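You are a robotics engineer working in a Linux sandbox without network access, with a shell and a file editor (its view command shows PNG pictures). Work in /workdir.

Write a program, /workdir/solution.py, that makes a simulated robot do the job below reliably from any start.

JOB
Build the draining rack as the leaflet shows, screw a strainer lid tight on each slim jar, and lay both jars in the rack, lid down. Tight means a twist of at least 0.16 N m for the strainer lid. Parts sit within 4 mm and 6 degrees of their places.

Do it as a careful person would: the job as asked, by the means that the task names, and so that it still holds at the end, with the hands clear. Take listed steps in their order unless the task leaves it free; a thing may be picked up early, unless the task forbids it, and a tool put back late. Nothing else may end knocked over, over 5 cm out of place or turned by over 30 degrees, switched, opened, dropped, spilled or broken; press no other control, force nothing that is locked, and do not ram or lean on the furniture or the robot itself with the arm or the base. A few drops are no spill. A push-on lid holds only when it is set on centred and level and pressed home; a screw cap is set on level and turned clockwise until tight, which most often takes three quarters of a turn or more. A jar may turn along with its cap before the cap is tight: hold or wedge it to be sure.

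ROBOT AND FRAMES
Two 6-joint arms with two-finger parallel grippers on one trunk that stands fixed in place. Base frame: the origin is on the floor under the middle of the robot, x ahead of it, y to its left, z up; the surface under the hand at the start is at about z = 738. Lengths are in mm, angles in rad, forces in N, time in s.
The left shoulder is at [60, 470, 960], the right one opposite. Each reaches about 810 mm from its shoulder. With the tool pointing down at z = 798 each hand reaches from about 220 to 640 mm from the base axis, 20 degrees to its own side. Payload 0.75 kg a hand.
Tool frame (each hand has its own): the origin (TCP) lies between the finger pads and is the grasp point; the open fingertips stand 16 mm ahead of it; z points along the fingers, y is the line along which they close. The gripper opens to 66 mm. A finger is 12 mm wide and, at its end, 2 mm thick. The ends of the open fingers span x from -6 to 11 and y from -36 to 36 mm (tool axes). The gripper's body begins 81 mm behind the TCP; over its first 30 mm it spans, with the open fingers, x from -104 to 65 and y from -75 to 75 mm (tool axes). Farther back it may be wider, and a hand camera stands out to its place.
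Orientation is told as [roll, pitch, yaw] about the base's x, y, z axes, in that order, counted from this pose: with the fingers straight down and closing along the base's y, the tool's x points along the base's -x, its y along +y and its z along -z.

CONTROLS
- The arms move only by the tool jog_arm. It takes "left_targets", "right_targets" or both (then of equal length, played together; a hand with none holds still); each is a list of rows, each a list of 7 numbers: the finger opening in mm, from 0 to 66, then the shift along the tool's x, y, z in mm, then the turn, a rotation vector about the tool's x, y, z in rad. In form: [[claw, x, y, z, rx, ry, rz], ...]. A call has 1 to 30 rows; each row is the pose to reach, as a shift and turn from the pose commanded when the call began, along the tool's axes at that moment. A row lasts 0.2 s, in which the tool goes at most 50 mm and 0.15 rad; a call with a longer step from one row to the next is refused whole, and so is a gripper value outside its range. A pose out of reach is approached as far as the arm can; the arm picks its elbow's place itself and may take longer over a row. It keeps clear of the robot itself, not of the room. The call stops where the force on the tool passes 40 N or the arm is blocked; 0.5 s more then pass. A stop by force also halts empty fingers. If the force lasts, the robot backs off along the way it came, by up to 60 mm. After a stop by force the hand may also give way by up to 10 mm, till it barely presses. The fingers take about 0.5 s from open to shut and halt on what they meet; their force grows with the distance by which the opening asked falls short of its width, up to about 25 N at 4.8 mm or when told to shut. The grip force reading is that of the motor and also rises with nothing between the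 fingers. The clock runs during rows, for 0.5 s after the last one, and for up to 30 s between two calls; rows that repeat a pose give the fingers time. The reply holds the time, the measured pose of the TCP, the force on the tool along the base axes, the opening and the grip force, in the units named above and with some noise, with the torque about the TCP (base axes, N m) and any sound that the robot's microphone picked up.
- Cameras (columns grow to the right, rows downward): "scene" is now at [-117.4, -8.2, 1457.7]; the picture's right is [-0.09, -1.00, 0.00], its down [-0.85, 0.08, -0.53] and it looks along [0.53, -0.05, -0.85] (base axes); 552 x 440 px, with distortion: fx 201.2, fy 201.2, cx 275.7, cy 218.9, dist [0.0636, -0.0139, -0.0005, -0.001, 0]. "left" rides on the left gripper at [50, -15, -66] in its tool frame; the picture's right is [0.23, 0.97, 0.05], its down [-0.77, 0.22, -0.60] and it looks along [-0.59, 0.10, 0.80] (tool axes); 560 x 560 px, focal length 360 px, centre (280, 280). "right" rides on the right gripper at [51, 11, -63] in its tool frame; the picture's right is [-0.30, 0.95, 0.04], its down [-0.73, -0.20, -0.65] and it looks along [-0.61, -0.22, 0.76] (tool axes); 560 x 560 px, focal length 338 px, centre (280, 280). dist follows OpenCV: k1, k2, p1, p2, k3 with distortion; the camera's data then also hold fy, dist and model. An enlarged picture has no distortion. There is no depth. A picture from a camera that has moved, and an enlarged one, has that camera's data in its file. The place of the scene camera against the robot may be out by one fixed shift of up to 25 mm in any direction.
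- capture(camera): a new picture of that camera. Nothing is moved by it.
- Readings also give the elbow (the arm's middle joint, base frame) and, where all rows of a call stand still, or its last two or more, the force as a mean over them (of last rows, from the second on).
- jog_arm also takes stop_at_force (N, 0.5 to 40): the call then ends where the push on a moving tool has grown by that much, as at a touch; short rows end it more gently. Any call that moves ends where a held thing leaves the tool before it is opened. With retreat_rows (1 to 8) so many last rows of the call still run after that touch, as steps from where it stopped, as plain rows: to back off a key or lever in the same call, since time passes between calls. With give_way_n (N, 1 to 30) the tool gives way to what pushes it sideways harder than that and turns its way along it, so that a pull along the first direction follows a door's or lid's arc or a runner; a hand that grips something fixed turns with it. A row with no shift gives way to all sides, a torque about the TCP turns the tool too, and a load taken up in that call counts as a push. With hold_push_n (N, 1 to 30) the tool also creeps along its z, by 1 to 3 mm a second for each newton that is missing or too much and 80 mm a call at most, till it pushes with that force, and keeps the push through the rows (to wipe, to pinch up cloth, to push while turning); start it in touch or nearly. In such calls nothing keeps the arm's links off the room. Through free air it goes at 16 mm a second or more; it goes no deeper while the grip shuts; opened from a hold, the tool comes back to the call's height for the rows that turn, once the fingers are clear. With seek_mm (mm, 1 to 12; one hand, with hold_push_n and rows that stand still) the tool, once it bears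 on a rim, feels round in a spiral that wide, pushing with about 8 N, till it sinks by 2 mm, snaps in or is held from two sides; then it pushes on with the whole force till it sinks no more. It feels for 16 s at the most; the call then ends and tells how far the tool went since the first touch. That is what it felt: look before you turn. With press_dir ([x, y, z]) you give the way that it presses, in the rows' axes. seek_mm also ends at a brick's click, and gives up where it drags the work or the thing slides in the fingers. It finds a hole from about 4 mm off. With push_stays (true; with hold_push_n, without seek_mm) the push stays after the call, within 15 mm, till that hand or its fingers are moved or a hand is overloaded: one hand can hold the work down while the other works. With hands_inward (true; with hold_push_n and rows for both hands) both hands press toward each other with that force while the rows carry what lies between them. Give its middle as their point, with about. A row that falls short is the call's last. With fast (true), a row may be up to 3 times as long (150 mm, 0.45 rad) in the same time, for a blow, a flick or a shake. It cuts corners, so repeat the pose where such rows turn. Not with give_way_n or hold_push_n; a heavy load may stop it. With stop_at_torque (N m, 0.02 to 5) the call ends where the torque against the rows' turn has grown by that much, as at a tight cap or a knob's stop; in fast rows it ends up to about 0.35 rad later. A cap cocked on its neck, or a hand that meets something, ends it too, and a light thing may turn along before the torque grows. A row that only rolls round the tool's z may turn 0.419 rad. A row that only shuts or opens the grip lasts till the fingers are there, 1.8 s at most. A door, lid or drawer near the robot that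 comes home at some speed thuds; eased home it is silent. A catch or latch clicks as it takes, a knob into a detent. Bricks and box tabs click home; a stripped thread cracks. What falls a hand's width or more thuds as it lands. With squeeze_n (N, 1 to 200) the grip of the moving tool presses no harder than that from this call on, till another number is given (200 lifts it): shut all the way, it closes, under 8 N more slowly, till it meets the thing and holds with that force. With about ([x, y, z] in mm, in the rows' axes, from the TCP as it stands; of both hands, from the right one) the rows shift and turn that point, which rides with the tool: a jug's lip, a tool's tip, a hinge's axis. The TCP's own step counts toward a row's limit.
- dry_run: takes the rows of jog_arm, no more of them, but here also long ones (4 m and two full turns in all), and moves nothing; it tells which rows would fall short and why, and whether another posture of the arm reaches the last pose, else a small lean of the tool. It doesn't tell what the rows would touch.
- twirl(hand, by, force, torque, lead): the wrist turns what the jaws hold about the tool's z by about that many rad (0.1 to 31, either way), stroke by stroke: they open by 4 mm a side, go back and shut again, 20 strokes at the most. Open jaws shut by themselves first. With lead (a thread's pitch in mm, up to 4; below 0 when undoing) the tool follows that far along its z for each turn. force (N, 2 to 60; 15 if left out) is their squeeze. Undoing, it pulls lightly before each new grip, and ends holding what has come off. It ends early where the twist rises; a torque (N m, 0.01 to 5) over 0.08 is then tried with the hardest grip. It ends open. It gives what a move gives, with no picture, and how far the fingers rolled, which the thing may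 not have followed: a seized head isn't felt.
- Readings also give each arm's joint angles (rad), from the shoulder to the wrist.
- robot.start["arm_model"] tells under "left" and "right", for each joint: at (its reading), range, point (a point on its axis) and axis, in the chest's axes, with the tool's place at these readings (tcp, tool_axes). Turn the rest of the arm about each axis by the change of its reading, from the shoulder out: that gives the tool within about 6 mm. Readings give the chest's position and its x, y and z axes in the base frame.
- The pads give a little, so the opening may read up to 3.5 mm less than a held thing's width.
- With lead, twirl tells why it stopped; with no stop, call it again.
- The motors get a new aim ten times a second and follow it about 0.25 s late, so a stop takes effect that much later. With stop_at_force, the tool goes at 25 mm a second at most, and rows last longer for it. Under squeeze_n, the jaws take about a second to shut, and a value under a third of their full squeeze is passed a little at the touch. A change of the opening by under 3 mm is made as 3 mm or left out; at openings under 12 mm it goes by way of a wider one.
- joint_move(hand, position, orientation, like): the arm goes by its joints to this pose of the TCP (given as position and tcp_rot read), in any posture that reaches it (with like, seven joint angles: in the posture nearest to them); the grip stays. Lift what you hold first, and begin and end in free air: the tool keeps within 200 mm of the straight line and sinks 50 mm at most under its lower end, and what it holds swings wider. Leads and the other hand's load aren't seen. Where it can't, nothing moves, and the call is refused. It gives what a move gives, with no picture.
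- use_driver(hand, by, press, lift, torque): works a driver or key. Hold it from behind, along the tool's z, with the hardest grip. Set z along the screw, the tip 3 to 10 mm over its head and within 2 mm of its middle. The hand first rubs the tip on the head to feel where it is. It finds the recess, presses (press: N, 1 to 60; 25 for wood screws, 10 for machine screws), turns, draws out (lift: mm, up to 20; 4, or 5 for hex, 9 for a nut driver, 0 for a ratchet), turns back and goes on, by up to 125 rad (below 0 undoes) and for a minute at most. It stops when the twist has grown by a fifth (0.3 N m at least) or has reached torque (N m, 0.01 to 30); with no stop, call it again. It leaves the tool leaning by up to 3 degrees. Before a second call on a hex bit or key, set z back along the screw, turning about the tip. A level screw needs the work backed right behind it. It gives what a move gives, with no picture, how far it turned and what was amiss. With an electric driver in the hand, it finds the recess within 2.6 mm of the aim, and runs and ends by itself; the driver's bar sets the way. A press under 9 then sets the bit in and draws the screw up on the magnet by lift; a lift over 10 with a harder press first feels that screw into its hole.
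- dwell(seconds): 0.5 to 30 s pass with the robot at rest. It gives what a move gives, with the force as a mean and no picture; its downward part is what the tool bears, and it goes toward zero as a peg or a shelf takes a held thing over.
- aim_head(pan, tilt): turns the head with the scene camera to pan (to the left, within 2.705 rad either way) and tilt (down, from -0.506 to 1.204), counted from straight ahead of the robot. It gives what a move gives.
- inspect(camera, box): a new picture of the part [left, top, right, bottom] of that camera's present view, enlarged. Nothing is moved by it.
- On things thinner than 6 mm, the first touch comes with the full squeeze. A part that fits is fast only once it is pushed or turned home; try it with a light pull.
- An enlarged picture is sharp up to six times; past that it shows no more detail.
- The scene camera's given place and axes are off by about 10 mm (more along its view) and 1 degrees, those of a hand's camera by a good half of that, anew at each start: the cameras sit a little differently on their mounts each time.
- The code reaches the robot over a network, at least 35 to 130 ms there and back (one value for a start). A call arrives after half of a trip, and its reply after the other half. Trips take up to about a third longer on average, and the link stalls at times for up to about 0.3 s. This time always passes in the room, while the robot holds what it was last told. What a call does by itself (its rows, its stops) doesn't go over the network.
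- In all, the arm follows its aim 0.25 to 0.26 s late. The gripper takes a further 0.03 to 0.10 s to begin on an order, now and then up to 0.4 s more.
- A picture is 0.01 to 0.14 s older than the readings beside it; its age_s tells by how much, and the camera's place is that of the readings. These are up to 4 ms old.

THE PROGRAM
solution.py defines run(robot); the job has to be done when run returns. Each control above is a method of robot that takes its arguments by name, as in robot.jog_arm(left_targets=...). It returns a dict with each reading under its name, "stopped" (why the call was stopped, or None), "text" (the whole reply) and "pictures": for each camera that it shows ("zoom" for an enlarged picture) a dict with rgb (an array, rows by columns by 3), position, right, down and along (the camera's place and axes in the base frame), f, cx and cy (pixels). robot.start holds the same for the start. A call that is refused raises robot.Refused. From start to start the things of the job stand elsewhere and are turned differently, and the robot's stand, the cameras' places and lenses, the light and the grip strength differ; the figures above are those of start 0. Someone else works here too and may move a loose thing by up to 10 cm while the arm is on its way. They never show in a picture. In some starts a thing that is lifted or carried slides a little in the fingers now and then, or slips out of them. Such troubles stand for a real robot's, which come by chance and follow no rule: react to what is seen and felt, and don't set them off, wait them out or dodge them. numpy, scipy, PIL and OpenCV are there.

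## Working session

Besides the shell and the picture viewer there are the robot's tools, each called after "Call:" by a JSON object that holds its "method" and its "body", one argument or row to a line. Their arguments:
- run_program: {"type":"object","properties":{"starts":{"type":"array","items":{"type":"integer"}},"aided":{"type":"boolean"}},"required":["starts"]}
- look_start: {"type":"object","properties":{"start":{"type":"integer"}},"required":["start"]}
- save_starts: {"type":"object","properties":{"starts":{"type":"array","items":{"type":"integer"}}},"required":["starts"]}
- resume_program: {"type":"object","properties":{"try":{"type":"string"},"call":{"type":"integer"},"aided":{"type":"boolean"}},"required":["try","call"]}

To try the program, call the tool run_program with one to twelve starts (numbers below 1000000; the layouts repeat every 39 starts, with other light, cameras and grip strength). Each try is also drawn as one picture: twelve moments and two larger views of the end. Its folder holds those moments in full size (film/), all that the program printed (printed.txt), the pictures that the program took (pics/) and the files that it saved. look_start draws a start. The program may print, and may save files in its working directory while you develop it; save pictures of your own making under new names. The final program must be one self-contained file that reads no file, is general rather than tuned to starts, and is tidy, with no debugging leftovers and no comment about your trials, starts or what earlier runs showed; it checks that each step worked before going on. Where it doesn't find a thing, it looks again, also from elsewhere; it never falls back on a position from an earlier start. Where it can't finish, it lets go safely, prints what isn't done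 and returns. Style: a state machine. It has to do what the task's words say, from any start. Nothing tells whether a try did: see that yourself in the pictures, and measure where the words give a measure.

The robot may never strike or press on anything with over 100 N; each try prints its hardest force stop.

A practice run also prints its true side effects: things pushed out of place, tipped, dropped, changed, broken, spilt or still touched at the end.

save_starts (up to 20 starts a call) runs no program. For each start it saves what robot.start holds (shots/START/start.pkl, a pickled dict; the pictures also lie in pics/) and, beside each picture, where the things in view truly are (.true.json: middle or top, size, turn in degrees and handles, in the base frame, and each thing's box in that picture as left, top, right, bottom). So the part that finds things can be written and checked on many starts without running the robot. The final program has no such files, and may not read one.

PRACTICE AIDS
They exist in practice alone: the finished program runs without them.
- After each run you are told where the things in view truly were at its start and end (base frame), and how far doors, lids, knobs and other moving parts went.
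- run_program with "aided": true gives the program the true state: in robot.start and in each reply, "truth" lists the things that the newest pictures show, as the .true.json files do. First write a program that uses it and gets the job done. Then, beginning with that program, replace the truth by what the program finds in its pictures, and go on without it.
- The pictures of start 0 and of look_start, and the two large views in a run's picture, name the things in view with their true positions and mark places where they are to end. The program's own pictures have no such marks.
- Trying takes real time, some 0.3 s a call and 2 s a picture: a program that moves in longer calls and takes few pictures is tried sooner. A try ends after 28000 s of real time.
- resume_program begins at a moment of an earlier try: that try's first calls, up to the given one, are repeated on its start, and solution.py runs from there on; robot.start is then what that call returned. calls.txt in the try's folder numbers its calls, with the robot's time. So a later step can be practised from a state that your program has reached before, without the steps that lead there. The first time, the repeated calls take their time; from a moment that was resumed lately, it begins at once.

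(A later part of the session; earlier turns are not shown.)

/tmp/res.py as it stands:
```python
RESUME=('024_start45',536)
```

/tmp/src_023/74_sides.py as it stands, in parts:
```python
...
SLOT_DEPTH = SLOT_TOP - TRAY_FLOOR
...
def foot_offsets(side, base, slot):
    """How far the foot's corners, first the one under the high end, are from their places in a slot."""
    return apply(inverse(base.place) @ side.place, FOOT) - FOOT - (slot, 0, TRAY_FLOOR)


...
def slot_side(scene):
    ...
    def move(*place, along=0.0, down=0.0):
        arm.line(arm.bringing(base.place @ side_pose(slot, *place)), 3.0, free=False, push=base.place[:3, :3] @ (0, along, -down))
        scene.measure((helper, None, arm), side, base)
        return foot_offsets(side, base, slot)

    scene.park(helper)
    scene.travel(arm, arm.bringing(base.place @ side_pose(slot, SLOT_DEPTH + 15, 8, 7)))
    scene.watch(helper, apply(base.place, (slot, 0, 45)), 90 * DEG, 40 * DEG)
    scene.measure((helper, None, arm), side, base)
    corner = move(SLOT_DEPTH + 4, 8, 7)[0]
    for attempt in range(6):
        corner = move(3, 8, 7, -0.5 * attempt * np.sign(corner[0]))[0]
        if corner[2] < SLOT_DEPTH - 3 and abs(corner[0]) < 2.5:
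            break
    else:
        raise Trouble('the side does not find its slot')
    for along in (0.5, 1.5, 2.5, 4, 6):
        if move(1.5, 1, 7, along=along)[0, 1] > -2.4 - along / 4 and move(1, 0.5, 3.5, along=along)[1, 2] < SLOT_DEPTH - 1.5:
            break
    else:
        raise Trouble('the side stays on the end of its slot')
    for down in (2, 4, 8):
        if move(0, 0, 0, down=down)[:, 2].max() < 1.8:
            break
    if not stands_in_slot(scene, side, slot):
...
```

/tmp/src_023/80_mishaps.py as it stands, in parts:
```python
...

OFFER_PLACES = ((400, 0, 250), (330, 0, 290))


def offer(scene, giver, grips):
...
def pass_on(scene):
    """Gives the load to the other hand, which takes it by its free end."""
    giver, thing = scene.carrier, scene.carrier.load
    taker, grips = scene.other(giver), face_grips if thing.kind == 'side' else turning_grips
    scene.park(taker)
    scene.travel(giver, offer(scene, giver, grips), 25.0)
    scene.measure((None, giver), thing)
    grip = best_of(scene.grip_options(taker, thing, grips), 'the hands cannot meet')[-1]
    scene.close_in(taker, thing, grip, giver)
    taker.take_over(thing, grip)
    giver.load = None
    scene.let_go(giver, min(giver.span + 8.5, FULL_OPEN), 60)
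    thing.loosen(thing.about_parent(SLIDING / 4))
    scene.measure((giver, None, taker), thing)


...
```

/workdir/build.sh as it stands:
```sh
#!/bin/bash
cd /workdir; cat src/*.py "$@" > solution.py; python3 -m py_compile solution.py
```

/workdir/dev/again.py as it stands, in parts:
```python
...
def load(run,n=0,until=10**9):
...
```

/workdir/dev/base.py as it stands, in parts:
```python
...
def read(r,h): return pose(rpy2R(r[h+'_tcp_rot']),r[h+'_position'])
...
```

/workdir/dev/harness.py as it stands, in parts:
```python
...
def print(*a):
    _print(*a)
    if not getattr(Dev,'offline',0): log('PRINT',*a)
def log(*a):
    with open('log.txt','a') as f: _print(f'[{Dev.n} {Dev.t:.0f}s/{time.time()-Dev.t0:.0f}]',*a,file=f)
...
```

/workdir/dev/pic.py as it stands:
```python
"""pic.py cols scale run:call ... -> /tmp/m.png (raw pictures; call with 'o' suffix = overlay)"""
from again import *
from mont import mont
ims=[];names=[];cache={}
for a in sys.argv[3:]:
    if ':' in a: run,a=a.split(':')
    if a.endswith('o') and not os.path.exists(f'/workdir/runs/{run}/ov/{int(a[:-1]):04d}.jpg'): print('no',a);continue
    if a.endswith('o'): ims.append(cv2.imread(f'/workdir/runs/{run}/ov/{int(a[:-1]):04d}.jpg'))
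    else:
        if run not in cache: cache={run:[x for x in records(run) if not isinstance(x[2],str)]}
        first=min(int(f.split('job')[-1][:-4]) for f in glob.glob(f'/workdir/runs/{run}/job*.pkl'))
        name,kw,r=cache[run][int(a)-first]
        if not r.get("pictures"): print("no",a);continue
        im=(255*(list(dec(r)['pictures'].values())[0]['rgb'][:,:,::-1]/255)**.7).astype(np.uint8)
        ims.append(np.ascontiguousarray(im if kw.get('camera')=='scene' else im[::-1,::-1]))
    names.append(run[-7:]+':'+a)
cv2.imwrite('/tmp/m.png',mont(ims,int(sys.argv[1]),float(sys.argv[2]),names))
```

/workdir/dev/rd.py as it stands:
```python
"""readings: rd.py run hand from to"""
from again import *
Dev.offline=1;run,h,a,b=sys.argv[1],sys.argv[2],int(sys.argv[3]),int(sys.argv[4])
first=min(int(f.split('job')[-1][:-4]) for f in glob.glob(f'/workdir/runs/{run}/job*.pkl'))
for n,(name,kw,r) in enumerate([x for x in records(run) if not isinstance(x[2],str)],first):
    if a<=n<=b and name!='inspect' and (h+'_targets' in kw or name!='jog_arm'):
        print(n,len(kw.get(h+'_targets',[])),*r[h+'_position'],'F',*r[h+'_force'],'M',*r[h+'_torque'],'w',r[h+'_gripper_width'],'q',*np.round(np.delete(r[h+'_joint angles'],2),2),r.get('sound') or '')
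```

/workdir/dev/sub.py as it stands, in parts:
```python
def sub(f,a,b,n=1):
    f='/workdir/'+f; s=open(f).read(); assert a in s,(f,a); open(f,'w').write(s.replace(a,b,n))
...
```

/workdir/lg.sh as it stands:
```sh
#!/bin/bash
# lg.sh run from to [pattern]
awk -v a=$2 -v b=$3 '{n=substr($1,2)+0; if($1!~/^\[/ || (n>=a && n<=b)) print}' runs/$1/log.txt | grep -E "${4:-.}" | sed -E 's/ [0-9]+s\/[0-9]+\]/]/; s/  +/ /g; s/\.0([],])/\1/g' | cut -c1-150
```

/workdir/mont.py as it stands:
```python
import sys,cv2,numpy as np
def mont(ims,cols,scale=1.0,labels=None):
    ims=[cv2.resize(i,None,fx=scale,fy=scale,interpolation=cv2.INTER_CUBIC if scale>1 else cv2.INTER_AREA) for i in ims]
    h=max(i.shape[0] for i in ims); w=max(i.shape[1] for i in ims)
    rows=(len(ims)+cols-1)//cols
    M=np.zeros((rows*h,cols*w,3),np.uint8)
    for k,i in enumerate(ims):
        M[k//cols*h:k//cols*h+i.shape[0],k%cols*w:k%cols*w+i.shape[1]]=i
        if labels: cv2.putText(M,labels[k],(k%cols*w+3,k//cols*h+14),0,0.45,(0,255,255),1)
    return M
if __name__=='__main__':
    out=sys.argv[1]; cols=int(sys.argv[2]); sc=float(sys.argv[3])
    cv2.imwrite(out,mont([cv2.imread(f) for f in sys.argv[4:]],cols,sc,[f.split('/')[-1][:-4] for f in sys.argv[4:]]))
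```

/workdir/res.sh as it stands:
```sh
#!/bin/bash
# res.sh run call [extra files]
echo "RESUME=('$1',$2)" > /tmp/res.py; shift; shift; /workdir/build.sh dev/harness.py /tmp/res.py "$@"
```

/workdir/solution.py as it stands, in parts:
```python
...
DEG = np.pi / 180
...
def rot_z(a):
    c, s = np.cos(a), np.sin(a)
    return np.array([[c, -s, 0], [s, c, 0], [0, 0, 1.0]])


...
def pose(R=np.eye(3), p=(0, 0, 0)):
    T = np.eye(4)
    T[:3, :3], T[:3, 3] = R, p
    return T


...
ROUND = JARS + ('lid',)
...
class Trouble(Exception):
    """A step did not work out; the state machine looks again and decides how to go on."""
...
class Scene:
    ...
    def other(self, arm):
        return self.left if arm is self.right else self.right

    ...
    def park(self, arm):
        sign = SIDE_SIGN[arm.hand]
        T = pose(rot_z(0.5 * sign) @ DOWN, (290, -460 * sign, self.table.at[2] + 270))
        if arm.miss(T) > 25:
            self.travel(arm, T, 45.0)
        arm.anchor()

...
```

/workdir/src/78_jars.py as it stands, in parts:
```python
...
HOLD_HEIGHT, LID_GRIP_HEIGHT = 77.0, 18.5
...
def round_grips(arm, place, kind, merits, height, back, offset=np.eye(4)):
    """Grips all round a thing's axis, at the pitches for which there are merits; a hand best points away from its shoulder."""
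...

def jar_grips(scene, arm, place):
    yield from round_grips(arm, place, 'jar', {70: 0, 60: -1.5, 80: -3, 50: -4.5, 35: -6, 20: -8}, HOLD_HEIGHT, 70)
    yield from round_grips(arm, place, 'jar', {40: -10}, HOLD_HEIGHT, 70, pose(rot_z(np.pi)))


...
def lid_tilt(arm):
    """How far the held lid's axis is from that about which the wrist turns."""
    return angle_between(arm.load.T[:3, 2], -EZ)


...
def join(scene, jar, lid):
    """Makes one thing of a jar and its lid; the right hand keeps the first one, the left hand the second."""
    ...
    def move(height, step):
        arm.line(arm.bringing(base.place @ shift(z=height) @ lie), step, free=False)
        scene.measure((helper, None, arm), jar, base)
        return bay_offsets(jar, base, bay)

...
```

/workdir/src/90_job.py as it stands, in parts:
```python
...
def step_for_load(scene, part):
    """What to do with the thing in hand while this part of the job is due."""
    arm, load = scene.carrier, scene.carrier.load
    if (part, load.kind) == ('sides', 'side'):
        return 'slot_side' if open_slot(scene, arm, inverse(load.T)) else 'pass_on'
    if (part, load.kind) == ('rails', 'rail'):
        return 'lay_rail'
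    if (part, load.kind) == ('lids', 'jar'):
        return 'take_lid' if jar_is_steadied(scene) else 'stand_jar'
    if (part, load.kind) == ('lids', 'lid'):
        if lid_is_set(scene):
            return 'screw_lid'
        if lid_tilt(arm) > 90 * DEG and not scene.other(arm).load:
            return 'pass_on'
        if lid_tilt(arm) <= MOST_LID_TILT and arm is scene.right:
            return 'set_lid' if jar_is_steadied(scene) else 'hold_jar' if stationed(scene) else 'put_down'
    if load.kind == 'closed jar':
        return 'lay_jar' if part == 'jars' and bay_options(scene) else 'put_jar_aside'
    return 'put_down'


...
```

View /tmp/m.png

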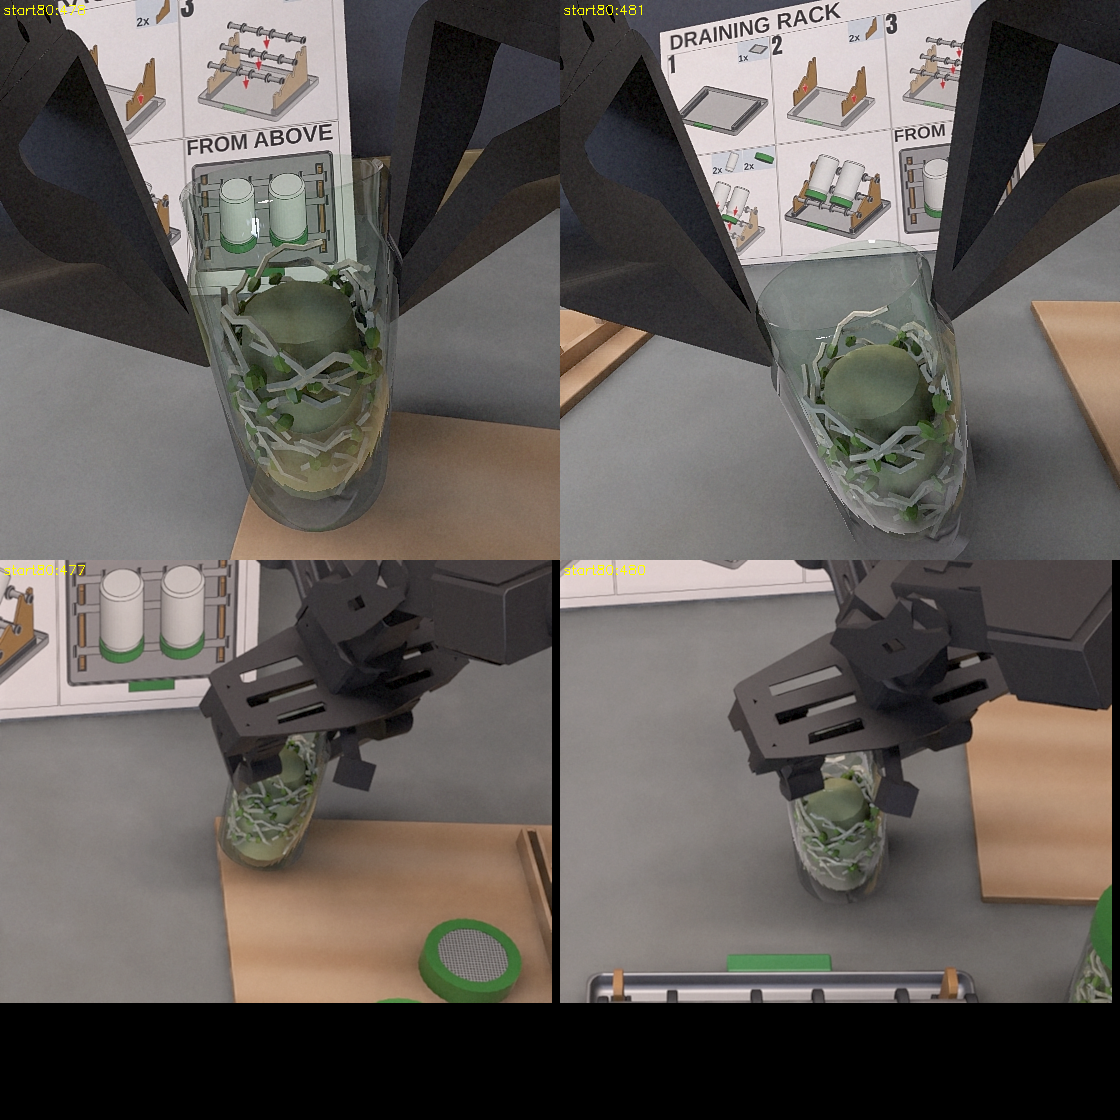

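```bash
cd /workdir && ./lg.sh 028_start84 165 260 'STATE|PRINT|FOOT_|SLID|UNSURE' | cut -c1-160; ./py dev/rd.py 028_start84 right 175 212; cat src/50_arm.py
```

```text
[175] STATE slot_side
[185] FOOT_OFFSETS [ 1.31 -8.98 15.83 0.84 -7.87 32.64] lean -1.4
[189] SLID side [ 0.7 4.4 -1.4 4.9 -0.3 0.3]
[189] FOOT_OFFSETS [ 2.24 -8.17 12.61 2.23 -8.06 17.96] lean -2.1
[193] FOOT_OFFSETS [ 2.37 -9.4 11.86 1.85 -8.64 25.77] lean -0.9
[197] FOOT_OFFSETS [ 3.04 -9.54 11.85 3.26 -8.64 27.06] lean -1.8
[201] SLID side [ 0.6 4.6 -1.4 4.8 -0.6 -0.1]
[201] FOOT_OFFSETS [ 3.34 -8.9 12.5 2.43 -8.77 18.24] lean -2.7
[205] SLID side [-0. 6.4 -2.5 7.1 -0.4 -0.6]
[205] FOOT_OFFSETS [ 3.18 -8.82 12.28 -0.1 -8.78 13.01] lean -2.5
[209] FOOT_OFFSETS [ 2.69 -9.48 12.03 1.92 -8.45 28.23] lean -2.0
[209] PRINT slot_side: the side does not find its slot
[209] STATE recover
[212] STATE check
[215] STATE slot_side
[225] FOOT_OFFSETS [ 0.79 -8.21 16.31 0.5 -7.27 31.8 ] lean -1.2
[229] FOOT_OFFSETS [ 0.27 -7.82 2.55 0.29 -7.04 16.7 ] lean -1.1
[233] FOOT_OFFSETS [ 0.35 -0.72 1.76 0.24 0.08 16.03] lean -1.1
[237] FOOT_OFFSETS [-0.3 -0.33 0.98 -0.7 -0.01 10. ] lean -1.1
[241] FOOT_OFFSETS [-0.48 0.31 -0.68 -0.68 0.32 0.44] lean -1.0
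[248] STATE check
[251] STATE right_side
176 30 275.9 39.5 935.4 F 0.9 0.3 2.0 M -0.06 0.07 -0.03 w 3.8 q 1.2 0.71 0.91 -0.07 1.46 1.26 
177 6 276.8 40.7 856.0 F 0.5 1.2 2.1 M -0.08 0.07 -0.04 w 3.8 q 1.19 0.77 1.06 -0.07 1.24 1.27 
182 13 279.6 36.7 834.4 F -0.5 1.0 2.7 M -0.11 0.08 -0.01 w 3.8 q 1.19 0.79 1.11 -0.08 1.18 1.29 
186 10 283.5 36.6 827.6 F -0.6 -4.0 6.6 M 0.06 0.19 0.0 w 3.8 q 1.18 0.8 1.11 -0.07 1.16 1.28 
190 12 280.2 37.5 829.4 F 2.8 6.5 2.6 M -0.13 0.27 0.0 w 3.8 q 1.22 0.78 1.14 -0.16 1.13 1.35 
194 9 279.6 37.8 829.4 F 2.4 6.3 3.1 M -0.23 0.26 0.03 w 3.8 q 1.22 0.77 1.17 -0.18 1.1 1.36 
198 9 282.6 36.4 827.1 F 0.1 -0.5 4.9 M 0.09 0.08 0.02 w 3.8 q 1.22 0.77 1.18 -0.19 1.09 1.38 
202 12 283.4 35.3 824.4 F 2.7 5.7 8.3 M 0.0 0.2 -0.1 w 3.8 q 1.25 0.77 1.2 -0.3 1.07 1.47 
206 16 276.2 36.0 827.6 F 2.2 6.5 2.7 M 0.03 0.15 0.04 w 3.8 q 1.3 0.76 1.25 -0.44 1.06 1.57 
210 0 276.2 36.0 827.6 F 2.3 5.7 1.8 M 0.06 0.19 0.04 w 3.8 q 1.3 0.76 1.25 -0.44 1.06 1.57 
211 11 275.5 35.3 852.9 F 1.0 1.1 -4.2 M 0.13 -0.01 0.07 w 3.8 q 1.31 0.72 1.22 -0.43 1.12 1.55 
212 0 275.5 35.3 852.9 F 0.9 1.0 -3.2 M 0.11 -0.08 0.03 w 3.8 q 1.31 0.72 1.22 -0.43 1.12 1.55 
# ---------------------------------------------------------------- moving an arm

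FULL_OPEN = 66.0


class Trouble(Exception):
    """A step did not work out; the state machine looks again and decides how to go on."""


def read_pose(reply, hand):
    return pose(Rotation.from_euler('xyz', reply[hand + '_tcp_rot']).as_matrix() @ DOWN, reply[hand + '_position'])


def eased(count):
    """Shares of a way for rows that start and end gently, at most 1 / count apart."""
    count = max(int(np.ceil(count)), 1)
    speeds = np.ones(count) if count < 3 else np.r_[0.3, 0.7, np.ones(count - 2), 0.65, 0.3, 0.1]
    return np.cumsum(speeds) / speeds.sum()


class Arm:
    """Moves the true tool frame, leading the soft joints by what gravity and friction take."""
    SOFTNESS = np.array([1.5, 2.85, 2.9, 12.0, 12.0, 60.0]) * 1e-3
    FRICTION = np.array([2.5, 2.0, 2.0, 3.0, 4.0, 4.5]) * 1e-3
    LOAD_FRICTION = np.array([0, 1.9, 1.9, 0, 4.0, 0]) * 1e-3

    def __init__(self, robot, hand):
        self.robot, self.hand, self.reply = robot, hand, robot.start
        self.command = read_pose(robot.start, hand)
        self.command_known = False
        self.lens = robot.start['pictures'][hand]
        self.mount = inverse(self.command) @ View(self.lens).told
        self.claw = self.span = FULL_OPEN
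        self.tool = self.camera = self.load = None
        self.sticking = np.ones((2, 6))

    def enrol(self, belief):
        self.tool = Tool(belief, self.hand, backward(self.hand, read_pose(self.reply, self.hand)))
        self.camera = Node(belief, self.tool, self.mount, doubt((4, 4, 8), 0.5))

    @property
    def width(self):
        return self.reply[self.hand + '_gripper_width']

    @property
    def place(self):
        return self.tool.place

    @property
    def gripping(self):
        """Whether the fingers stand as far apart as the thing that they were last shut on is wide."""
        return -4.5 < self.width - self.span < 2.5 and self.width > 1

    def note(self, reply):
        self.reply = reply
        self.tool.moved_to(backward(self.hand, read_pose(reply, self.hand)))

    def lead(self, q, directions):
        """How far the command must lie ahead of these angles for the joints to move in these directions."""
        torques = holding_torques(self.hand, q)
        friction = (self.FRICTION + self.LOAD_FRICTION * np.abs(torques)) * np.where(directions > 0, *self.sticking)
        return self.SOFTNESS * torques + directions * friction

    def lose_command(self):
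        self.command = forward(self.hand, self.tool.q + self.lead(self.tool.q, np.zeros(6)))
        self.command_known = False

    def anchor(self):
        """In free air: makes the commanded pose known again by giving it outright."""
        if self.command_known:
            return
        q = self.tool.q + self.lead(self.tool.q, np.zeros(6))
        T = forward(self.hand, q)
        angles = Rotation.from_matrix(T[:3, :3] @ DOWN).as_euler('xyz')
        try:
            self.note(self.robot.joint_move(hand=self.hand, position=T[:3, 3].tolist(), orientation=angles.tolist(),
                                            like=np.insert(q, 2, 0).tolist()))
        except self.robot.Refused:
            return
        self.command, self.command_known = T, True

    def send(self, commands, **options):
        """Plays commanded poses as rows; gives the reason if the robot stopped early."""
        steps, last = [], self.command
        for T in commands:
            way = to_twist(inverse(last) @ T)
            count = int(max(norm(way[:3]) / 48, norm(way[3:]) / 0.145)) + 1
            steps += [blend(last, T, (k + 1) / count) for k in range(count)]
            last = T
        for first in range(0, len(steps), 30):
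            part = steps[first:first + 30]
            rows = [[float(self.claw), *to_twist(inverse(self.command) @ T).tolist()] for T in part]
            self.note(self.robot.jog_arm(**{self.hand + '_targets': rows}, **options))
            self.command = part[-1]
            if self.reply['stopped']:
                self.lose_command()
                return self.reply['stopped']
        return None

    def follow(self, path, free=True, push=np.zeros(3)):
        """Takes the motors along a list of angles, pressing with the force `push` (N) on what is in the way."""
        q = self.tool.q
        beyond = np.maximum(JOINT_LOW - [q, *path], [q, *path] - JOINT_HIGH).max(axis=1)
        if beyond.max() > max(beyond[0], 0) + 0.15 or np.abs(np.diff([q, *path], axis=0)).max() > 1:
            raise Trouble('the %s arm cannot bend that way' % self.hand)
        rest = self.lead(q, np.zeros(6))
        ahead = backward(self.hand, self.command) - q - rest
        directions = np.clip(ahead / np.abs(self.lead(q, np.where(ahead > 0, 1, -1)) - rest), -1, 1)
        commands, turned_at = [], q
        push = push + (WEIGHTS[self.load.kind] if self.load else 0) * EZ
        for goal in path:
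            moving = np.abs(goal - turned_at) > 6e-4
            directions = np.where(moving, np.sign(goal - turned_at), directions)
            turned_at = np.where(moving, goal, turned_at)
            tool, _, points, axes = chain(self.hand, goal)
            press = self.SOFTNESS * (np.cross(axes, tool[:3, 3] - points) @ push) * 1e-3
            commands.append(forward(self.hand, goal + self.lead(goal, directions) + press))
        stopped = self.send(commands + commands[-1:] * 2)
        if stopped:
            raise Trouble(stopped)
        if free and self.command_known:
            self.learn_friction(path[-1], directions, np.abs(self.tool.q - q) > 3e-3)

    def learn_friction(self, goal, directions, moved):
        assumed = np.abs(self.lead(goal, directions) - self.lead(goal, np.zeros(6)))
        for j in np.flatnonzero(moved & (np.abs(directions) == 1)):
            short = (goal[j] - self.tool.q[j]) * directions[j] / assumed[j]
            side = int(directions[j] < 0)
            self.sticking[side, j] = np.clip(self.sticking[side, j] * (1 + 0.3 * np.clip(short, -0.5, 0.5)), 0.3, 2.5)

    def room(self, T):
        return joint_room(self.tool.motor_angles(T))

    def line_path(self, start, goal, step):
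        """Angles for rows that go straight from one pose to another, by about `step` mm a row."""
        way = to_twist(inverse(start) @ goal)
        count = max(norm(way[:3]), 250 * norm(way[3:])) / step
        return [self.tool.motor_angles(blend(start, goal, share)) for share in eased(count)]

    def escape_path(self, start, goal, step):
        """Like a line's path, but the tool gives way where the arm's reach or a joint's range ends."""
        path = np.unwrap(self.line_path(start, within_reach(self.hand, goal), step), axis=0)
        return list(np.clip(path, np.minimum(JOINT_LOW + 0.04, path[0]), np.maximum(JOINT_HIGH - 0.04, path[0])))

    def withdraw(self, T, step):
        self.follow(self.escape_path(self.place, T, step), free=False)

    def line(self, T, step=20.0, **options):
        self.follow(self.line_path(self.place, T, step), **options)

    def reach(self, T, step=20.0, within=1.0, tries=3):
        """Moves straight to a pose and corrects until the readings agree with it."""
        self.line(T, step)
        for _ in range(tries):
            if self.miss(T) <= within:
                break
            self.line(T, 4.0)

    def shut(self, thing, width):
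        self.span = width
        self.grip(0.0)
        if not self.gripping:
            raise Trouble('the fingers did not close on the %s' % thing.kind)

    def take_over(self, thing, grip):
        """Shuts the fingers, which push the thing into their middle; it rides with the tool from now on."""
        self.shut(thing, grip.width)
        thing.hand_over(self.tool)
        thing.loosen(thing.about_parent(doubt((0.7, 2, 0.7), (1.5, 0.3, 1.5))))
        pinched, closing = grip.T[:3, 3] * SPINES[thing.kind], thing.T[1, :3]
        thing.pin(shift(y=-apply(thing.T, pinched)[1]) @ thing.T, np.r_[closing, np.cross(pinched, closing)][None] / 0.4)
        self.load = thing

    def bringing(self, T):
        """The tool's pose that gives the load this pose."""
        return T @ inverse(self.load.T)

    def miss(self, T):
        way = to_twist(inverse(self.place) @ T)
        return max(norm(way[:3]), 100 * norm(way[3:]))

    def swing_path(self, start, goal, step=35.0):
        """Angles for rows that go from one posture to another by the joints."""
        poses = [forward(self.hand, start + (goal - start) * share) for share in np.linspace(0, 1, 7)]
        ways = [to_twist(inverse(A) @ B) for A, B in zip(poses, poses[1:])]
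        count = 6 * max(max(norm(way[:3]), 270 * norm(way[3:])) for way in ways) / step
        return [start + (goal - start) * share for share in eased(max(count, np.abs(goal - start).max() / 0.15))]

    def grip(self, opening, **options):
        self.claw = opening
        stopped = self.send([self.command] * 3, **options)
        if stopped:
            raise Trouble(stopped)

    def points(self, T, width=None, loaded=True):
        """Points on the elbow, the forearm, the hand and its load when the tool has this pose."""
        width, q = self.width if width is None else width, backward(self.hand, T)
        fore = chain(self.hand, q)[1]
        points = [apply(T, HAND_CLOUD), apply(fore, FOREARM_CLOUD), apply(upper_arm(fore, q), UPPER_ARM[1].corners)]
        points += [apply(T @ shift(y=side * width / 2), FINGER_CLOUDS[side]) for side in (-1, 1)]
        if self.load and loaded:
            points.append(apply(T @ self.load.T, CLOUDS[self.load.kind]))
        return np.vstack(points)

    def fingers(self):
        return [(FINGERS[side], self.place @ shift(y=side * self.width / 2)) for side in (-1, 1)]

    def limbs(self):
        """The shapes of the whole arm with their places."""
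        tool, fore = self.tool.links()[:2]
        return self.fingers() + [(HAND, tool), (FOREARM, fore), (UPPER_ARM, upper_arm(fore, self.tool.q))]
```

```bash
cd /workdir && cat > /tmp/st.py <<'E'
import glob,re
for d in sorted(glob.glob('runs/02[0-9]_start*')):
    try: L=open(d+'/log.txt').read().split('\n')
    except: continue
    cur=None
    for l in L:
        if 'STATE' in l:
            if cur: 
                n=next((i for i,c in enumerate(cur) if c[2]<9),len(cur))
                if n>1 or abs(cur[0][0])>1.2: print(d[5:],' '.join('(%.1f %.1f)'%(c[0],c[2]) for c in cur[:n+1]))
                tot=globals().get('tot',0)+1
            cur=[] if 'slot_side' in l else None
        elif 'FOOT_' in l and cur is not None:
            cur.append([float(x) for x in l.split('[')[2].split(']')[0].split()])
print(tot)
E
python3 /tmp/st.py; grep -n "SLOT" src/20_shapes.py
```

```text
020_start0 (0.3 15.8) (-1.3 13.5) (0.7 5.2)
020_start0 (1.9 19.1) (-0.0 4.0)
020_start1 (1.6 17.1) (1.5 4.5)
020_start1 (1.4 13.6) (2.0 6.7)
020_start2 (1.4 16.0) (-0.2 2.5)
020_start2 (-2.0 14.5) (-0.9 5.7)
020_start5 (-1.4 13.2) (0.1 2.4)
020_start7 (1.9 17.8) (-0.3 2.2)
021_start3 (-1.8 16.1) (-2.6 12.6) (0.1 11.4) (-0.4 3.3)
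021_start5 (4.4 21.1) (10.4 20.2) (10.7 20.1) (9.1 19.8) (8.2 19.6) (7.9 19.5) (6.0 19.3)
021_start5 (3.8 30.4) (7.6 25.0) (6.8 23.5) (5.6 22.7) (4.8 22.2) (4.0 21.7) (4.1 21.6)
021_start5 (3.5 29.2) (5.7 24.3) (5.6 23.0) (5.2 22.3) (4.5 22.1) (4.1 21.7) (4.1 21.6)
021_start5 (4.3 29.6) (5.6 23.7) (4.6 22.9) (4.2 21.9) (4.2 21.7) (4.2 21.6) (4.3 21.5)
021_start5 (4.0 29.8) (6.0 25.4) (5.8 24.3) (4.6 22.9) (4.2 22.1) (4.3 21.9) (4.2 21.6)
021_start5 (4.7 30.7) (7.8 26.1) (5.2 24.0) (4.3 22.5) (4.2 22.5) (4.2 22.3) (4.2 21.8)
021_start7 (1.2 16.9) (-0.7 7.9)
021_start9 (-1.8 14.4) (-1.6 13.2) (0.1 5.0)
022_start0 (1.6 17.7) (-0.0 8.8)
022_start1 (1.7 17.4) (0.7 1.9)
023_start10 (-1.4 17.5) (0.1 4.3)
023_start6 (2.3 14.9) (1.0 13.3) (-3.5 13.1) (-3.6 13.1) (-3.3 13.3) (-3.0 13.4) (-0.0 10.7)
023_start6 (-1.3 18.0) (-0.5 4.3)
023_start8 (1.7 17.9) (0.7 3.4)
023_start9 (3.6 18.4) (2.9 13.2) (3.2 13.4) (3.9 13.6) (5.0 13.2) (4.8 13.3) (4.6 13.2)
024_start40 (-3.4 17.3) (-2.8 13.0) (0.3 4.2)
024_start40 (-1.3 14.2) (0.7 4.0)
024_start44 (-0.3 17.2) (-1.1 12.8) (0.0 3.0)
024_start48 (-0.6 16.1) (-1.0 13.2) (0.5 4.8)
028_start48 (-3.3 13.2) (0.1 8.9)
028_start78 (-2.1 14.1) (-1.9 13.1) (0.0 3.8)
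028_start79 (-1.3 16.0) (-0.1 3.6)
028_start84 (1.6 14.8) (-0.1 1.5)
028_start84 (1.3 15.8) (2.2 12.6) (2.4 11.9) (3.0 11.8) (3.3 12.5) (3.2 12.3) (2.7 12.0)
028_start86 (-1.8 15.0) (-1.6 12.9) (0.1 3.2)
028_start88 (-0.9 13.2) (-0.9 13.0) (0.4 4.2)
118
7:SLOT_X, SLOT_TOP, TRAY_FLOOR, RIM_TOP = 90.0, 19.3, 6.5, 17.0
60:    for x in (-SLOT_X, SLOT_X):
63:                shape += [box(xs, ys, (TRAY_FLOOR, SLOT_TOP), 'dark'), box(xs, ys, (SLOT_TOP, SLOT_TOP + 0.02), 'sheen')]
```

```bash
cd /workdir && rm -rf /tmp/src_028 && cp -r src /tmp/src_028 && cat > /tmp/e.py <<'E'
from sub import sub, between
f='src/74_sides.py'
sub(f,'''    corner = move(SLOT_DEPTH + 4, 8, 7)[0]
    for attempt in range(6):
        corner = move(3, 8, 7, -0.5 * attempt * np.sign(corner[0]))[0]
        if corner[2] < SLOT_DEPTH - 3 and abs(corner[0]) < 2.5:
            break
    else:
        raise Trouble('the side does not find its slot')
''','''    if not any(corner_enters() for _ in range(4)):
        raise Trouble('the side does not find its slot')
''')
sub(f,'''        return foot_offsets(side, base, slot)

    scene.park(helper)
''','''        return foot_offsets(side, base, slot)

    def corner_enters():
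        """Aims from just above the slot; a corner that lands on the very edge of a wall is slid off it."""
        for _ in range(3):
            aside, _, height = move(SLOT_DEPTH + 3.5, 8, 7)[0]
            if abs(aside) < 0.8:
                break
        for slide in (0, 0.6, 1.2):
            aside, _, height = move(4.5, 8, 7, -slide * np.sign(aside))[0]
            if height < SLOT_DEPTH - 3 or abs(aside) > 2:
                break
        return height < SLOT_DEPTH - 3 and abs(aside) < 2.5

    scene.park(helper)
''')
f='src/78_jars.py'
sub(f,'''def jar_grips(scene, arm, place):
    yield from round_grips(arm, place, 'jar', {70: 0, 60: -1.5, 80: -3, 50: -4.5, 35: -6, 20: -8}, HOLD_HEIGHT, 70)
    yield from round_grips(arm, place, 'jar', {40: -10}, HOLD_HEIGHT, 70, pose(rot_z(np.pi)))
''','''def standing_grips(scene, arm, place):
    """Grips with which a jar can be stood on the table; the steep ones reach far down, so that it has room to slide."""
    yield from round_grips(arm, place, 'jar', {70: 0, 60: -1.5, 80: -3, 50: -4.5}, 62, 85)
    yield from round_grips(arm, place, 'jar', {70: -5, 35: -6, 20: -8}, HOLD_HEIGHT, 70)
    yield from round_grips(arm, place, 'jar', {40: -10}, HOLD_HEIGHT, 70, pose(rot_z(np.pi)))


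def jar_grips(scene, arm, place):
    """Also grips on a jar's bottom end, which leave the top free for the other hand."""
    yield from standing_grips(scene, arm, place)
    yield from round_grips(arm, place, 'jar', {-25: -20, -45: -21}, 32, 70)
''')
f='src/80_mishaps.py'
sub(f,'''OFFER_PLACES = ((400, 0, 250), (330, 0, 290))
''','''OFFER_PLACES = ((400, 0, 250), (330, 0, 290))
TAKING_GRIPS = {'side': face_grips, 'lid': turning_grips, 'jar': standing_grips, 'closed jar': standing_grips}
''')
sub(f,"face_grips if thing.kind == 'side' else turning_grips","TAKING_GRIPS[thing.kind]")
f='src/90_job.py'
sub(f,'''    if (part, load.kind) == ('sides', 'side'):
''','''    if load.kind in ROUND and lid_tilt(arm) > 102 * DEG and not scene.other(arm).load:
        return 'pass_on'
    if (part, load.kind) == ('sides', 'side'):
''')
sub(f,'''        if lid_tilt(arm) > 90 * DEG and not scene.other(arm).load:
            return 'pass_on'
''','')
E
./py /tmp/e.py; sed -i 's/lid_tilt(/load_tilt(/g' src/*.py; sed -i "s/How far the held lid's axis is from that about which the wrist turns./How far a round load's axis is from that about which the wrist turns; beyond a right angle it is held from below./" src/78_jars.py; grep -n "ROUND =" src/*; ./res.sh 028_start80 465 <(echo "STOP='hold_jar'"); tail -3 solution.py; cat dev/drop.py
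```

```text
src/20_shapes.py:131:ROUND = JARS + ('lid',)
    return r
RESUME=('028_start80',465)
STOP='hold_jar'
# ======== dev: drops things on purpose to practise the recovery
DROP={'side':1,'rail':1,'jar':1,'lid':1,'closed jar':1};SEED=1
MOST_VISITS,MOST_TROUBLES=12,22
_send=Arm.send
class Drop: rng=None; plan={}
def send(s,commands,**o):
    if Drop.rng is None: Drop.rng=np.random.default_rng([SEED,int(abs(s.robot.start['left_position'][1])*10)])
    L=s.load
    if L and Dev.state not in('screw_lid','hold_jar','recover','right_side','give_up') and not(s.hand=='left' and L.kind=='jar') and s.claw==0 and len(commands)>3:
        key=(int(L.slots[0]),L.kind)
        if key not in Drop.plan: Drop.plan[key]=int(Drop.rng.integers(4,48)) if Drop.rng.random()<DROP.get(L.kind,0) else 10**6
        left=Drop.plan[key]
        if left<len(commands):
            Drop.plan[key]=10**6
            if left>20: _send(s,commands[:left-12]);commands=commands[left-12:];left=12
            part=(commands+commands[-1:]*3)[:left+2]
            rows=[[0.0 if i<left else min(66.0,s.span+25),*to_twist(inverse(s.command)@T).tolist()] for i,T in enumerate(part+part[-1:]*2)]
            try: s.note(s.robot.jog_arm(**{s.hand+'_targets':rows}))
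            except s.robot.Refused: return _send(s,commands,**o)
            s.command=part[-1];_send(s,[s.command]*4);s.lose_command()
            log('DROPPED',L.kind,(L.middle-Dev.job.scene.table.at).round(),s.width)
            return 'dropped on purpose'
        Drop.plan[key]-=len(commands)
    return _send(s,commands,**o)
Arm.send=send
```

Call:
{"method": "resume_program", "body": {
  "try": "028_start80",
  "call": 465,
  "aided": true
}}

```text
start 80: the program crashed; ended at 660 s after 0 calls; force stops 0; side effects: none; picture: runs/029_start80/film.png
truly, at the start (base frame, mm): rack base middle [437.0, -12.0, 754.0], turned 85.0 degrees; rack rail middle [453.0, 250.0, 771.0], turned -1.0 degrees; rack rail middle [508.0, 249.0, 771.0], turned -1.0 degrees; rack rail middle [563.0, 248.0, 771.0], turned 179.0 degrees; rack side middle [526.0, -356.0, 804.0], turned 95.0 degrees; slim jar middle [572.0, -197.0, 806.0], turned -105.0 degrees; rack side middle [523.0, -402.0, 804.0], turned -86.0 degrees; slim jar middle [554.0, -288.0, 806.0], turned -18.0 degrees; strainer lid middle [473.0, -232.0, 760.0], turned 76.0 degrees; strainer lid middle [478.0, -314.0, 760.0], turned -3.0 degrees; jar board middle [521.0, -303.0, 755.0], turned -91.0 degrees; rail board middle [507.0, 249.0, 758.0], turned -91.0 degrees
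truly, at the end (base frame, mm): rack base middle [300.0, -46.0, 754.0], turned 91.0 degrees; rack rail middle [334.0, -46.0, 791.0], turned 1.0 degrees; rack rail middle [281.0, -47.0, 808.0], turned 1.0 degrees; rack rail middle [246.0, -47.0, 843.0], turned -179.0 degrees; rack side middle [294.0, -135.0, 802.0], turned 91.0 degrees; slim jar middle [572.0, -197.0, 806.0], turned -105.0 degrees; rack side middle [292.0, 44.0, 802.0], turned 91.0 degrees; slim jar middle [348.0, -229.0, 798.0], turned -22.0 degrees; strainer lid middle [348.0, -229.0, 848.0], turned 150.0 degrees; strainer lid middle [478.0, -314.0, 760.0], turned -3.0 degrees; jar board middle [521.0, -303.0, 755.0], turned -91.0 degrees; rail board middle [508.0, 249.0, 758.0], turned -91.0 degrees
Traceback (most recent call last):
  File "solution.py", line 2588, in run
    u=_U(open('/workdir/runs/%s/job%d.pkl'%RESUME,'rb'));u.robot=robot;job,state=u.load();Dev.n=RESUME[1]
         ~~~~^^^^^^^^^^^^^^^^^^^^^^^^^^^^^^^^^^^^^^^^^^
FileNotFoundError: [Errno 2] No such file or directory: '/workdir/runs/028_start80/job465.pkl'
```

```bash
cd /workdir && ls runs/028_start80/job4* ; ./res.sh 028_start80 $(ls runs/028_start80/job46*.pkl | tail -1 | grep -o 'job[0-9]*' | tr -d job) <(echo "STOP='hold_jar'"); tail -2 solution.py; ./lg.sh 028_start80 455 467 'STATE|GRIP'
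```

```text
runs/028_start80/job418.pkl
runs/028_start80/job43.pkl
runs/028_start80/job455.pkl
runs/028_start80/job461.pkl
runs/028_start80/job464.pkl
runs/028_start80/job478.pkl
runs/028_start80/job484.pkl
runs/028_start80/job488.pkl
RESUME=('028_start80',464)
STOP='hold_jar'
[455] STATE put_jar_aside
[461] STATE check
[464] STATE take_jar
[465] GRIP right jar [ 566. -202. 62.] [ 0. 0. 77.] z [ 0.3 0.1 -0.9] w 56 m -0.1
```

Call:
{"method": "resume_program", "body": {
  "try": "028_start80",
  "call": 464,
  "aided": true
}}

```text
start 80: the program ran to its end; ended at 697 s after 35 calls; force stops 0; side effects: none; picture: runs/030_start80/film.png
truly, at the start (base frame, mm): rack base middle [437.0, -12.0, 754.0], turned 85.0 degrees; rack rail middle [453.0, 250.0, 771.0], turned -1.0 degrees; rack rail middle [508.0, 249.0, 771.0], turned -1.0 degrees; rack rail middle [563.0, 248.0, 771.0], turned 179.0 degrees; rack side middle [526.0, -356.0, 804.0], turned 95.0 degrees; slim jar middle [572.0, -197.0, 806.0], turned -105.0 degrees; rack side middle [523.0, -402.0, 804.0], turned -86.0 degrees; slim jar middle [554.0, -288.0, 806.0], turned -18.0 degrees; strainer lid middle [473.0, -232.0, 760.0], turned 76.0 degrees; strainer lid middle [478.0, -314.0, 760.0], turned -3.0 degrees; jar board middle [521.0, -303.0, 755.0], turned -91.0 degrees; rail board middle [507.0, 249.0, 758.0], turned -91.0 degrees
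truly, at the end (base frame, mm): rack base middle [300.0, -46.0, 754.0], turned 91.0 degrees; rack rail middle [334.0, -46.0, 791.0], turned 1.0 degrees; rack rail middle [281.0, -47.0, 808.0], turned 1.0 degrees; rack rail middle [246.0, -47.0, 843.0], turned -179.0 degrees; rack side middle [294.0, -135.0, 802.0], turned 91.0 degrees; slim jar middle [461.0, -74.0, 798.0], turned -124.0 degrees; rack side middle [292.0, 44.0, 802.0], turned 91.0 degrees; slim jar middle [348.0, -229.0, 798.0], turned -22.0 degrees; strainer lid middle [348.0, -229.0, 848.0], turned 150.0 degrees; strainer lid middle [478.0, -314.0, 760.0], turned -3.0 degrees; jar board middle [521.0, -303.0, 755.0], turned -91.0 degrees; rail board middle [508.0, 249.0, 758.0], turned -91.0 degrees; rack leaflet middle [800.0, 5.0, 877.0], turned -84.0 degrees
stand_jar: the jar is not where the hand should have it
```

```bash
cd /workdir && ./lg.sh 030_start80 464 500 'STATE|PRINT|SLID|SHIFT|REFUT|UNSURE|LOST|match.* jar|truth|carried|DROP|GRIP' | grep -v closed | cut -c1-220 | head -60; ./py dev/rd.py 030_start80 right 470 500; ./py dev/pic.py 3 0.8 030_start80:478o 481 481o 489 489o 490 490o
```

```text
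[464] STATE take_jar
[465] GRIP right jar [ 566. -202. 62.] [ 0. 0. 62.] z [ 0.3 0.1 -0.9] w 56 m -0.1
[468] match scene jar n=133 q=0.73 s=0.3 [ 0.12 0.08 -0.18 -0.01 -0.02 0. ]
[468] match right jar n=362 q=0.79 s=0.4 [-0.17 -0.1 0.15 0.04 0.05 -0.08]
[471] match scene jar n=116 q=0.71 s=0.3 [ 0.07 -0.02 -0.02 -0.01 -0.01 0. ]
[471] match right jar n=347 q=0.77 s=0.4 [-0.16 -0.01 0.05 0.04 0.03 -0.07]
[474] match scene jar n=44 q=0.71 s=1.3 [ 0.06 -0.14 -0.01 -0.05 -0. 0. ]
[474] match right jar n=353 q=0.69 s=2.2 [-0.89 -0.2 1.15 -0.04 0.12 -0.05]
[479] carried jar [572, -197, 806] -> [572, -197, 818] -105.0 0
[480] match scene jar n=47 q=0.78 s=0.8 [ 1.09 -0.19 -0.9 -0.43 -0.94 0. ]
[480] match right jar n=346 q=0.63 s=1.3 [-1.13 0.32 0.57 0.51 1.03 -0.02]
[480] STATE stand_jar
[482] carried jar [572, -197, 818] -> [463, -75, 800] -124.0 4
[483] match scene jar n=28 q=0.42 s=1.7 [ 1.91 -0.6 1.01 -0.01 -0.31 0.04]
[483] match right jar n=345 q=0.15 s=1.1 [ 0.4 0.17 0.32 0.1 -0.22 -0. ]
[483] match right jar n=270 q=0.38 s=3.9 [ 23.72 8.92 -20.21 6.5 -16.23 -0. ]
[483] match scene jar n=36 q=0.19 s=0.6 [ 0.68 0.11 0.05 0.02 -0.21 0.08]
[483] REFUTED jar [('s', 28, 0.42), ('r', 345, 0.15)]
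[483] match scene jar n=29 q=0.37 s=0.3 [ 0.05 -0.05 0.06 -0. -0.01 0.02]
[483] match right jar n=344 q=0.14 s=0.3 [-0.16 -0.06 -0.03 -0.02 0.05 0. ]
[483] match right jar n=247 q=0.37 s=2.8 [ 43.31 14.82 -10.39 10.64 -28.74 0.01]
[483] match scene jar n=34 q=0.31 s=3.9 [ 1.79 1.91 -0.42 0.57 -0.34 0.28]
[483] REFUTED jar [('s', 29, 0.37), ('r', 344, 0.14)]
[483] PRINT stand_jar: the jar is not where the hand should have it
[483] STATE recover
[486] STATE check
[489] STATE stand_jar
[491] carried jar [463, -75, 800] -> [467, -73, 801] -124.0 7
[492] match scene jar n=30 q=0.32 s=1.3 [-0.7 -0.73 -0.41 -0.28 0.36 0.06]
[492] match right jar n=345 q=0.19 s=1.5 [ 0.35 0.12 0.77 0.01 -0.05 0. ]
[492] match scene jar n=45 q=0.36 s=3.2 [ -8.5 -4.6 -20.04 -2.47 2.72 0.04]
[492] match right jar n=288 q=0.38 s=2.9 [ 2.72 -0.9 -5. -1.58 1.65 0. ]
[492] match right jar n=286 q=0.45 s=3.6 [ 8.59 1.4 0.29 -6.6 9.4 0. ]
[492] match scene jar n=29 q=0.44 s=2.5 [-0.62 -1.6 -1.11 -0.29 0.17 -0.12]
[492] SLID jar [ 8.4 1.3 0.4 -6.6 9.4 0. ]
[495] STATE check
[498] match scene jar n=52 q=0.79 s=6.9 [-8.15 4.59 -5.58 0.12 -0.11 0.18]
[499] match scene jar n=81 q=0.29 s=3.7 [-4.8 2.26 -0.49 0.08 -0.05 0.27]
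[499] match scene jar n=86 q=0.77 s=2.9 [-12.49 5.68 -0.34 -0.02 -0.27 0.53]
[499] SHIFTED jar [-12.5 5.7 -0.3 -0. -0.3 0.5]
[499] STATE hold_jar
[499] truth lid [478, -314, 760] -3.0 0 est-true [-7.37 -4.71 -0.7 ] 0.0
[499] truth jar [461, -74, 798] -124.0 0 est-true [-8.03 -3.47 2.66] 0.7
[499] truth rail [246, -47, 843] -179.0 90 est-true [-5.45 -2.59 -0.35] 90.2
[499] truth rail [334, -46, 791] 1.0 90 est-true [-4.54 -2.85 -0.9 ] 90.4
[499] truth rail [281, -47, 808] 1.0 90 est-true [-5.03 -1.98 -0.82] 90.3
[499] truth base [300, -46, 754] 91.0 0 est-true [-5.89 -2.46 -0.61] 90.2
[499] truth jar board [521, -303, 755] -91.0 0 est-true [-6.18 -7.51 0.09] -92.1
[499] truth rail board [508, 249, 758] -91.0 0 est-true [ 0.09 -6.42 -2.96] -91.3
[499] truth side [292, 44, 802] 91.0 0 est-true [-5.04 -2.27 -0.73] 90.6
[499] truth side [294, -135, 802] 91.0 1 est-true [-6.42 -3.09 -1.29] 89.6
472 12 572.0 -193.1 817.5 F -5.7 -2.6 1.6 M -0.06 -0.04 0.04 w 65.9 q 0.5 0.72 1.36 -0.01 0.67 0.09 
475 3 571.6 -193.8 820.8 F 2.4 1.8 -4.2 M 0.13 -0.1 0.04 w 65.9 q 0.5 0.71 1.36 -0.02 0.68 0.1 
476 3 570.7 -193.7 818.1 F -5.9 -2.9 0.9 M 0.0 -0.14 0.02 w 65.9 q 0.5 0.72 1.36 -0.02 0.68 0.1 
477 3 570.7 -193.7 818.1 F -4.6 -2.5 1.0 M 0.11 -0.06 0.02 w 55.1 q 0.5 0.72 1.36 -0.02 0.68 0.1 
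478 8 570.9 -193.6 829.8 F 0.8 -0.2 -5.3 M 0.07 -0.16 0.04 w 55.1 q 0.5 0.7 1.34 -0.02 0.72 0.11 
481 14 454.5 -68.5 838.0 F -4.5 -5.7 9.5 M 0.12 -0.05 0.02 w 55.4 q 0.84 0.64 1.43 -0.19 0.71 0.55 
484 0 454.6 -68.5 838.0 F -4.3 -6.1 9.4 M 0.15 -0.04 0.02 w 55.4 q 0.84 0.64 1.43 -0.19 0.71 0.55 
485 3 454.6 -68.5 838.1 F -1.3 -2.3 4.2 M -0.06 0.14 -0.01 w 55.4 q 0.84 0.64 1.43 -0.19 0.71 0.56 
486 0 454.6 -68.5 838.1 F -0.4 -2.4 3.5 M -0.04 0.12 -0.03 w 55.4 q 0.84 0.64 1.43 -0.19 0.71 0.56 
490 5 460.4 -67.1 838.4 F -0.9 -3.9 20.3 M -0.4 0.08 -0.14 w 55.1 q 0.83 0.64 1.43 -0.2 0.68 0.56 
493 21 447.7 -73.5 835.5 F 6.2 1.9 13.7 M -0.46 -0.17 -0.02 w 55.1 q 0.86 0.55 1.7 -0.56 0.32 0.92 
494 3 432.7 -70.5 821.6 F -0.6 -0.1 0.8 M 0.09 -0.06 0.05 w 65.9 q 0.88 0.56 1.72 -0.55 0.32 0.94 
495 12 400.1 -88.6 881.1 F 3.8 5.2 -4.1 M 0.1 -0.04 0.08 w 65.9 q 0.92 0.35 1.85 -0.5 0.41 0.92 
no 478o
no 481
no 481o
no 490
no 490o
```

View /tmp/m.png

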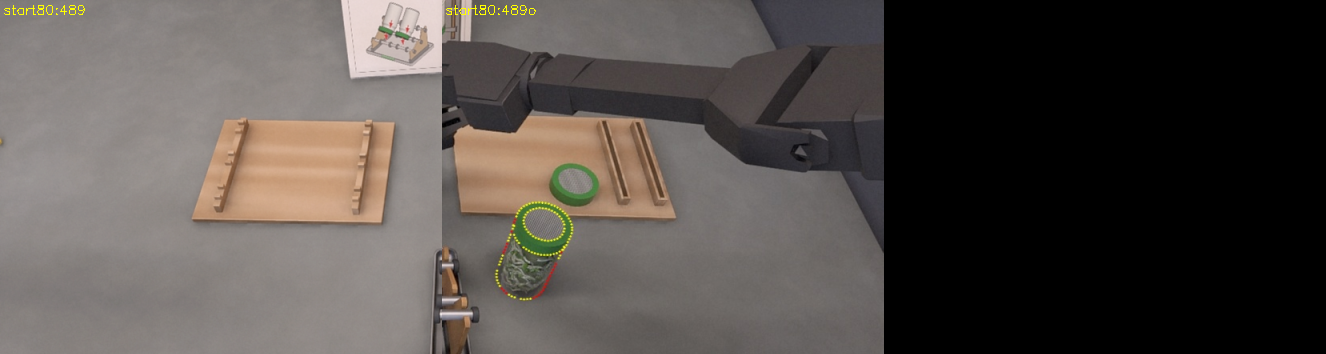

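```bash
cd /workdir && ./py dev/pic.py 3 0.8 030_start80:480 483 492 479 482 491
```

```text
(no output)
```

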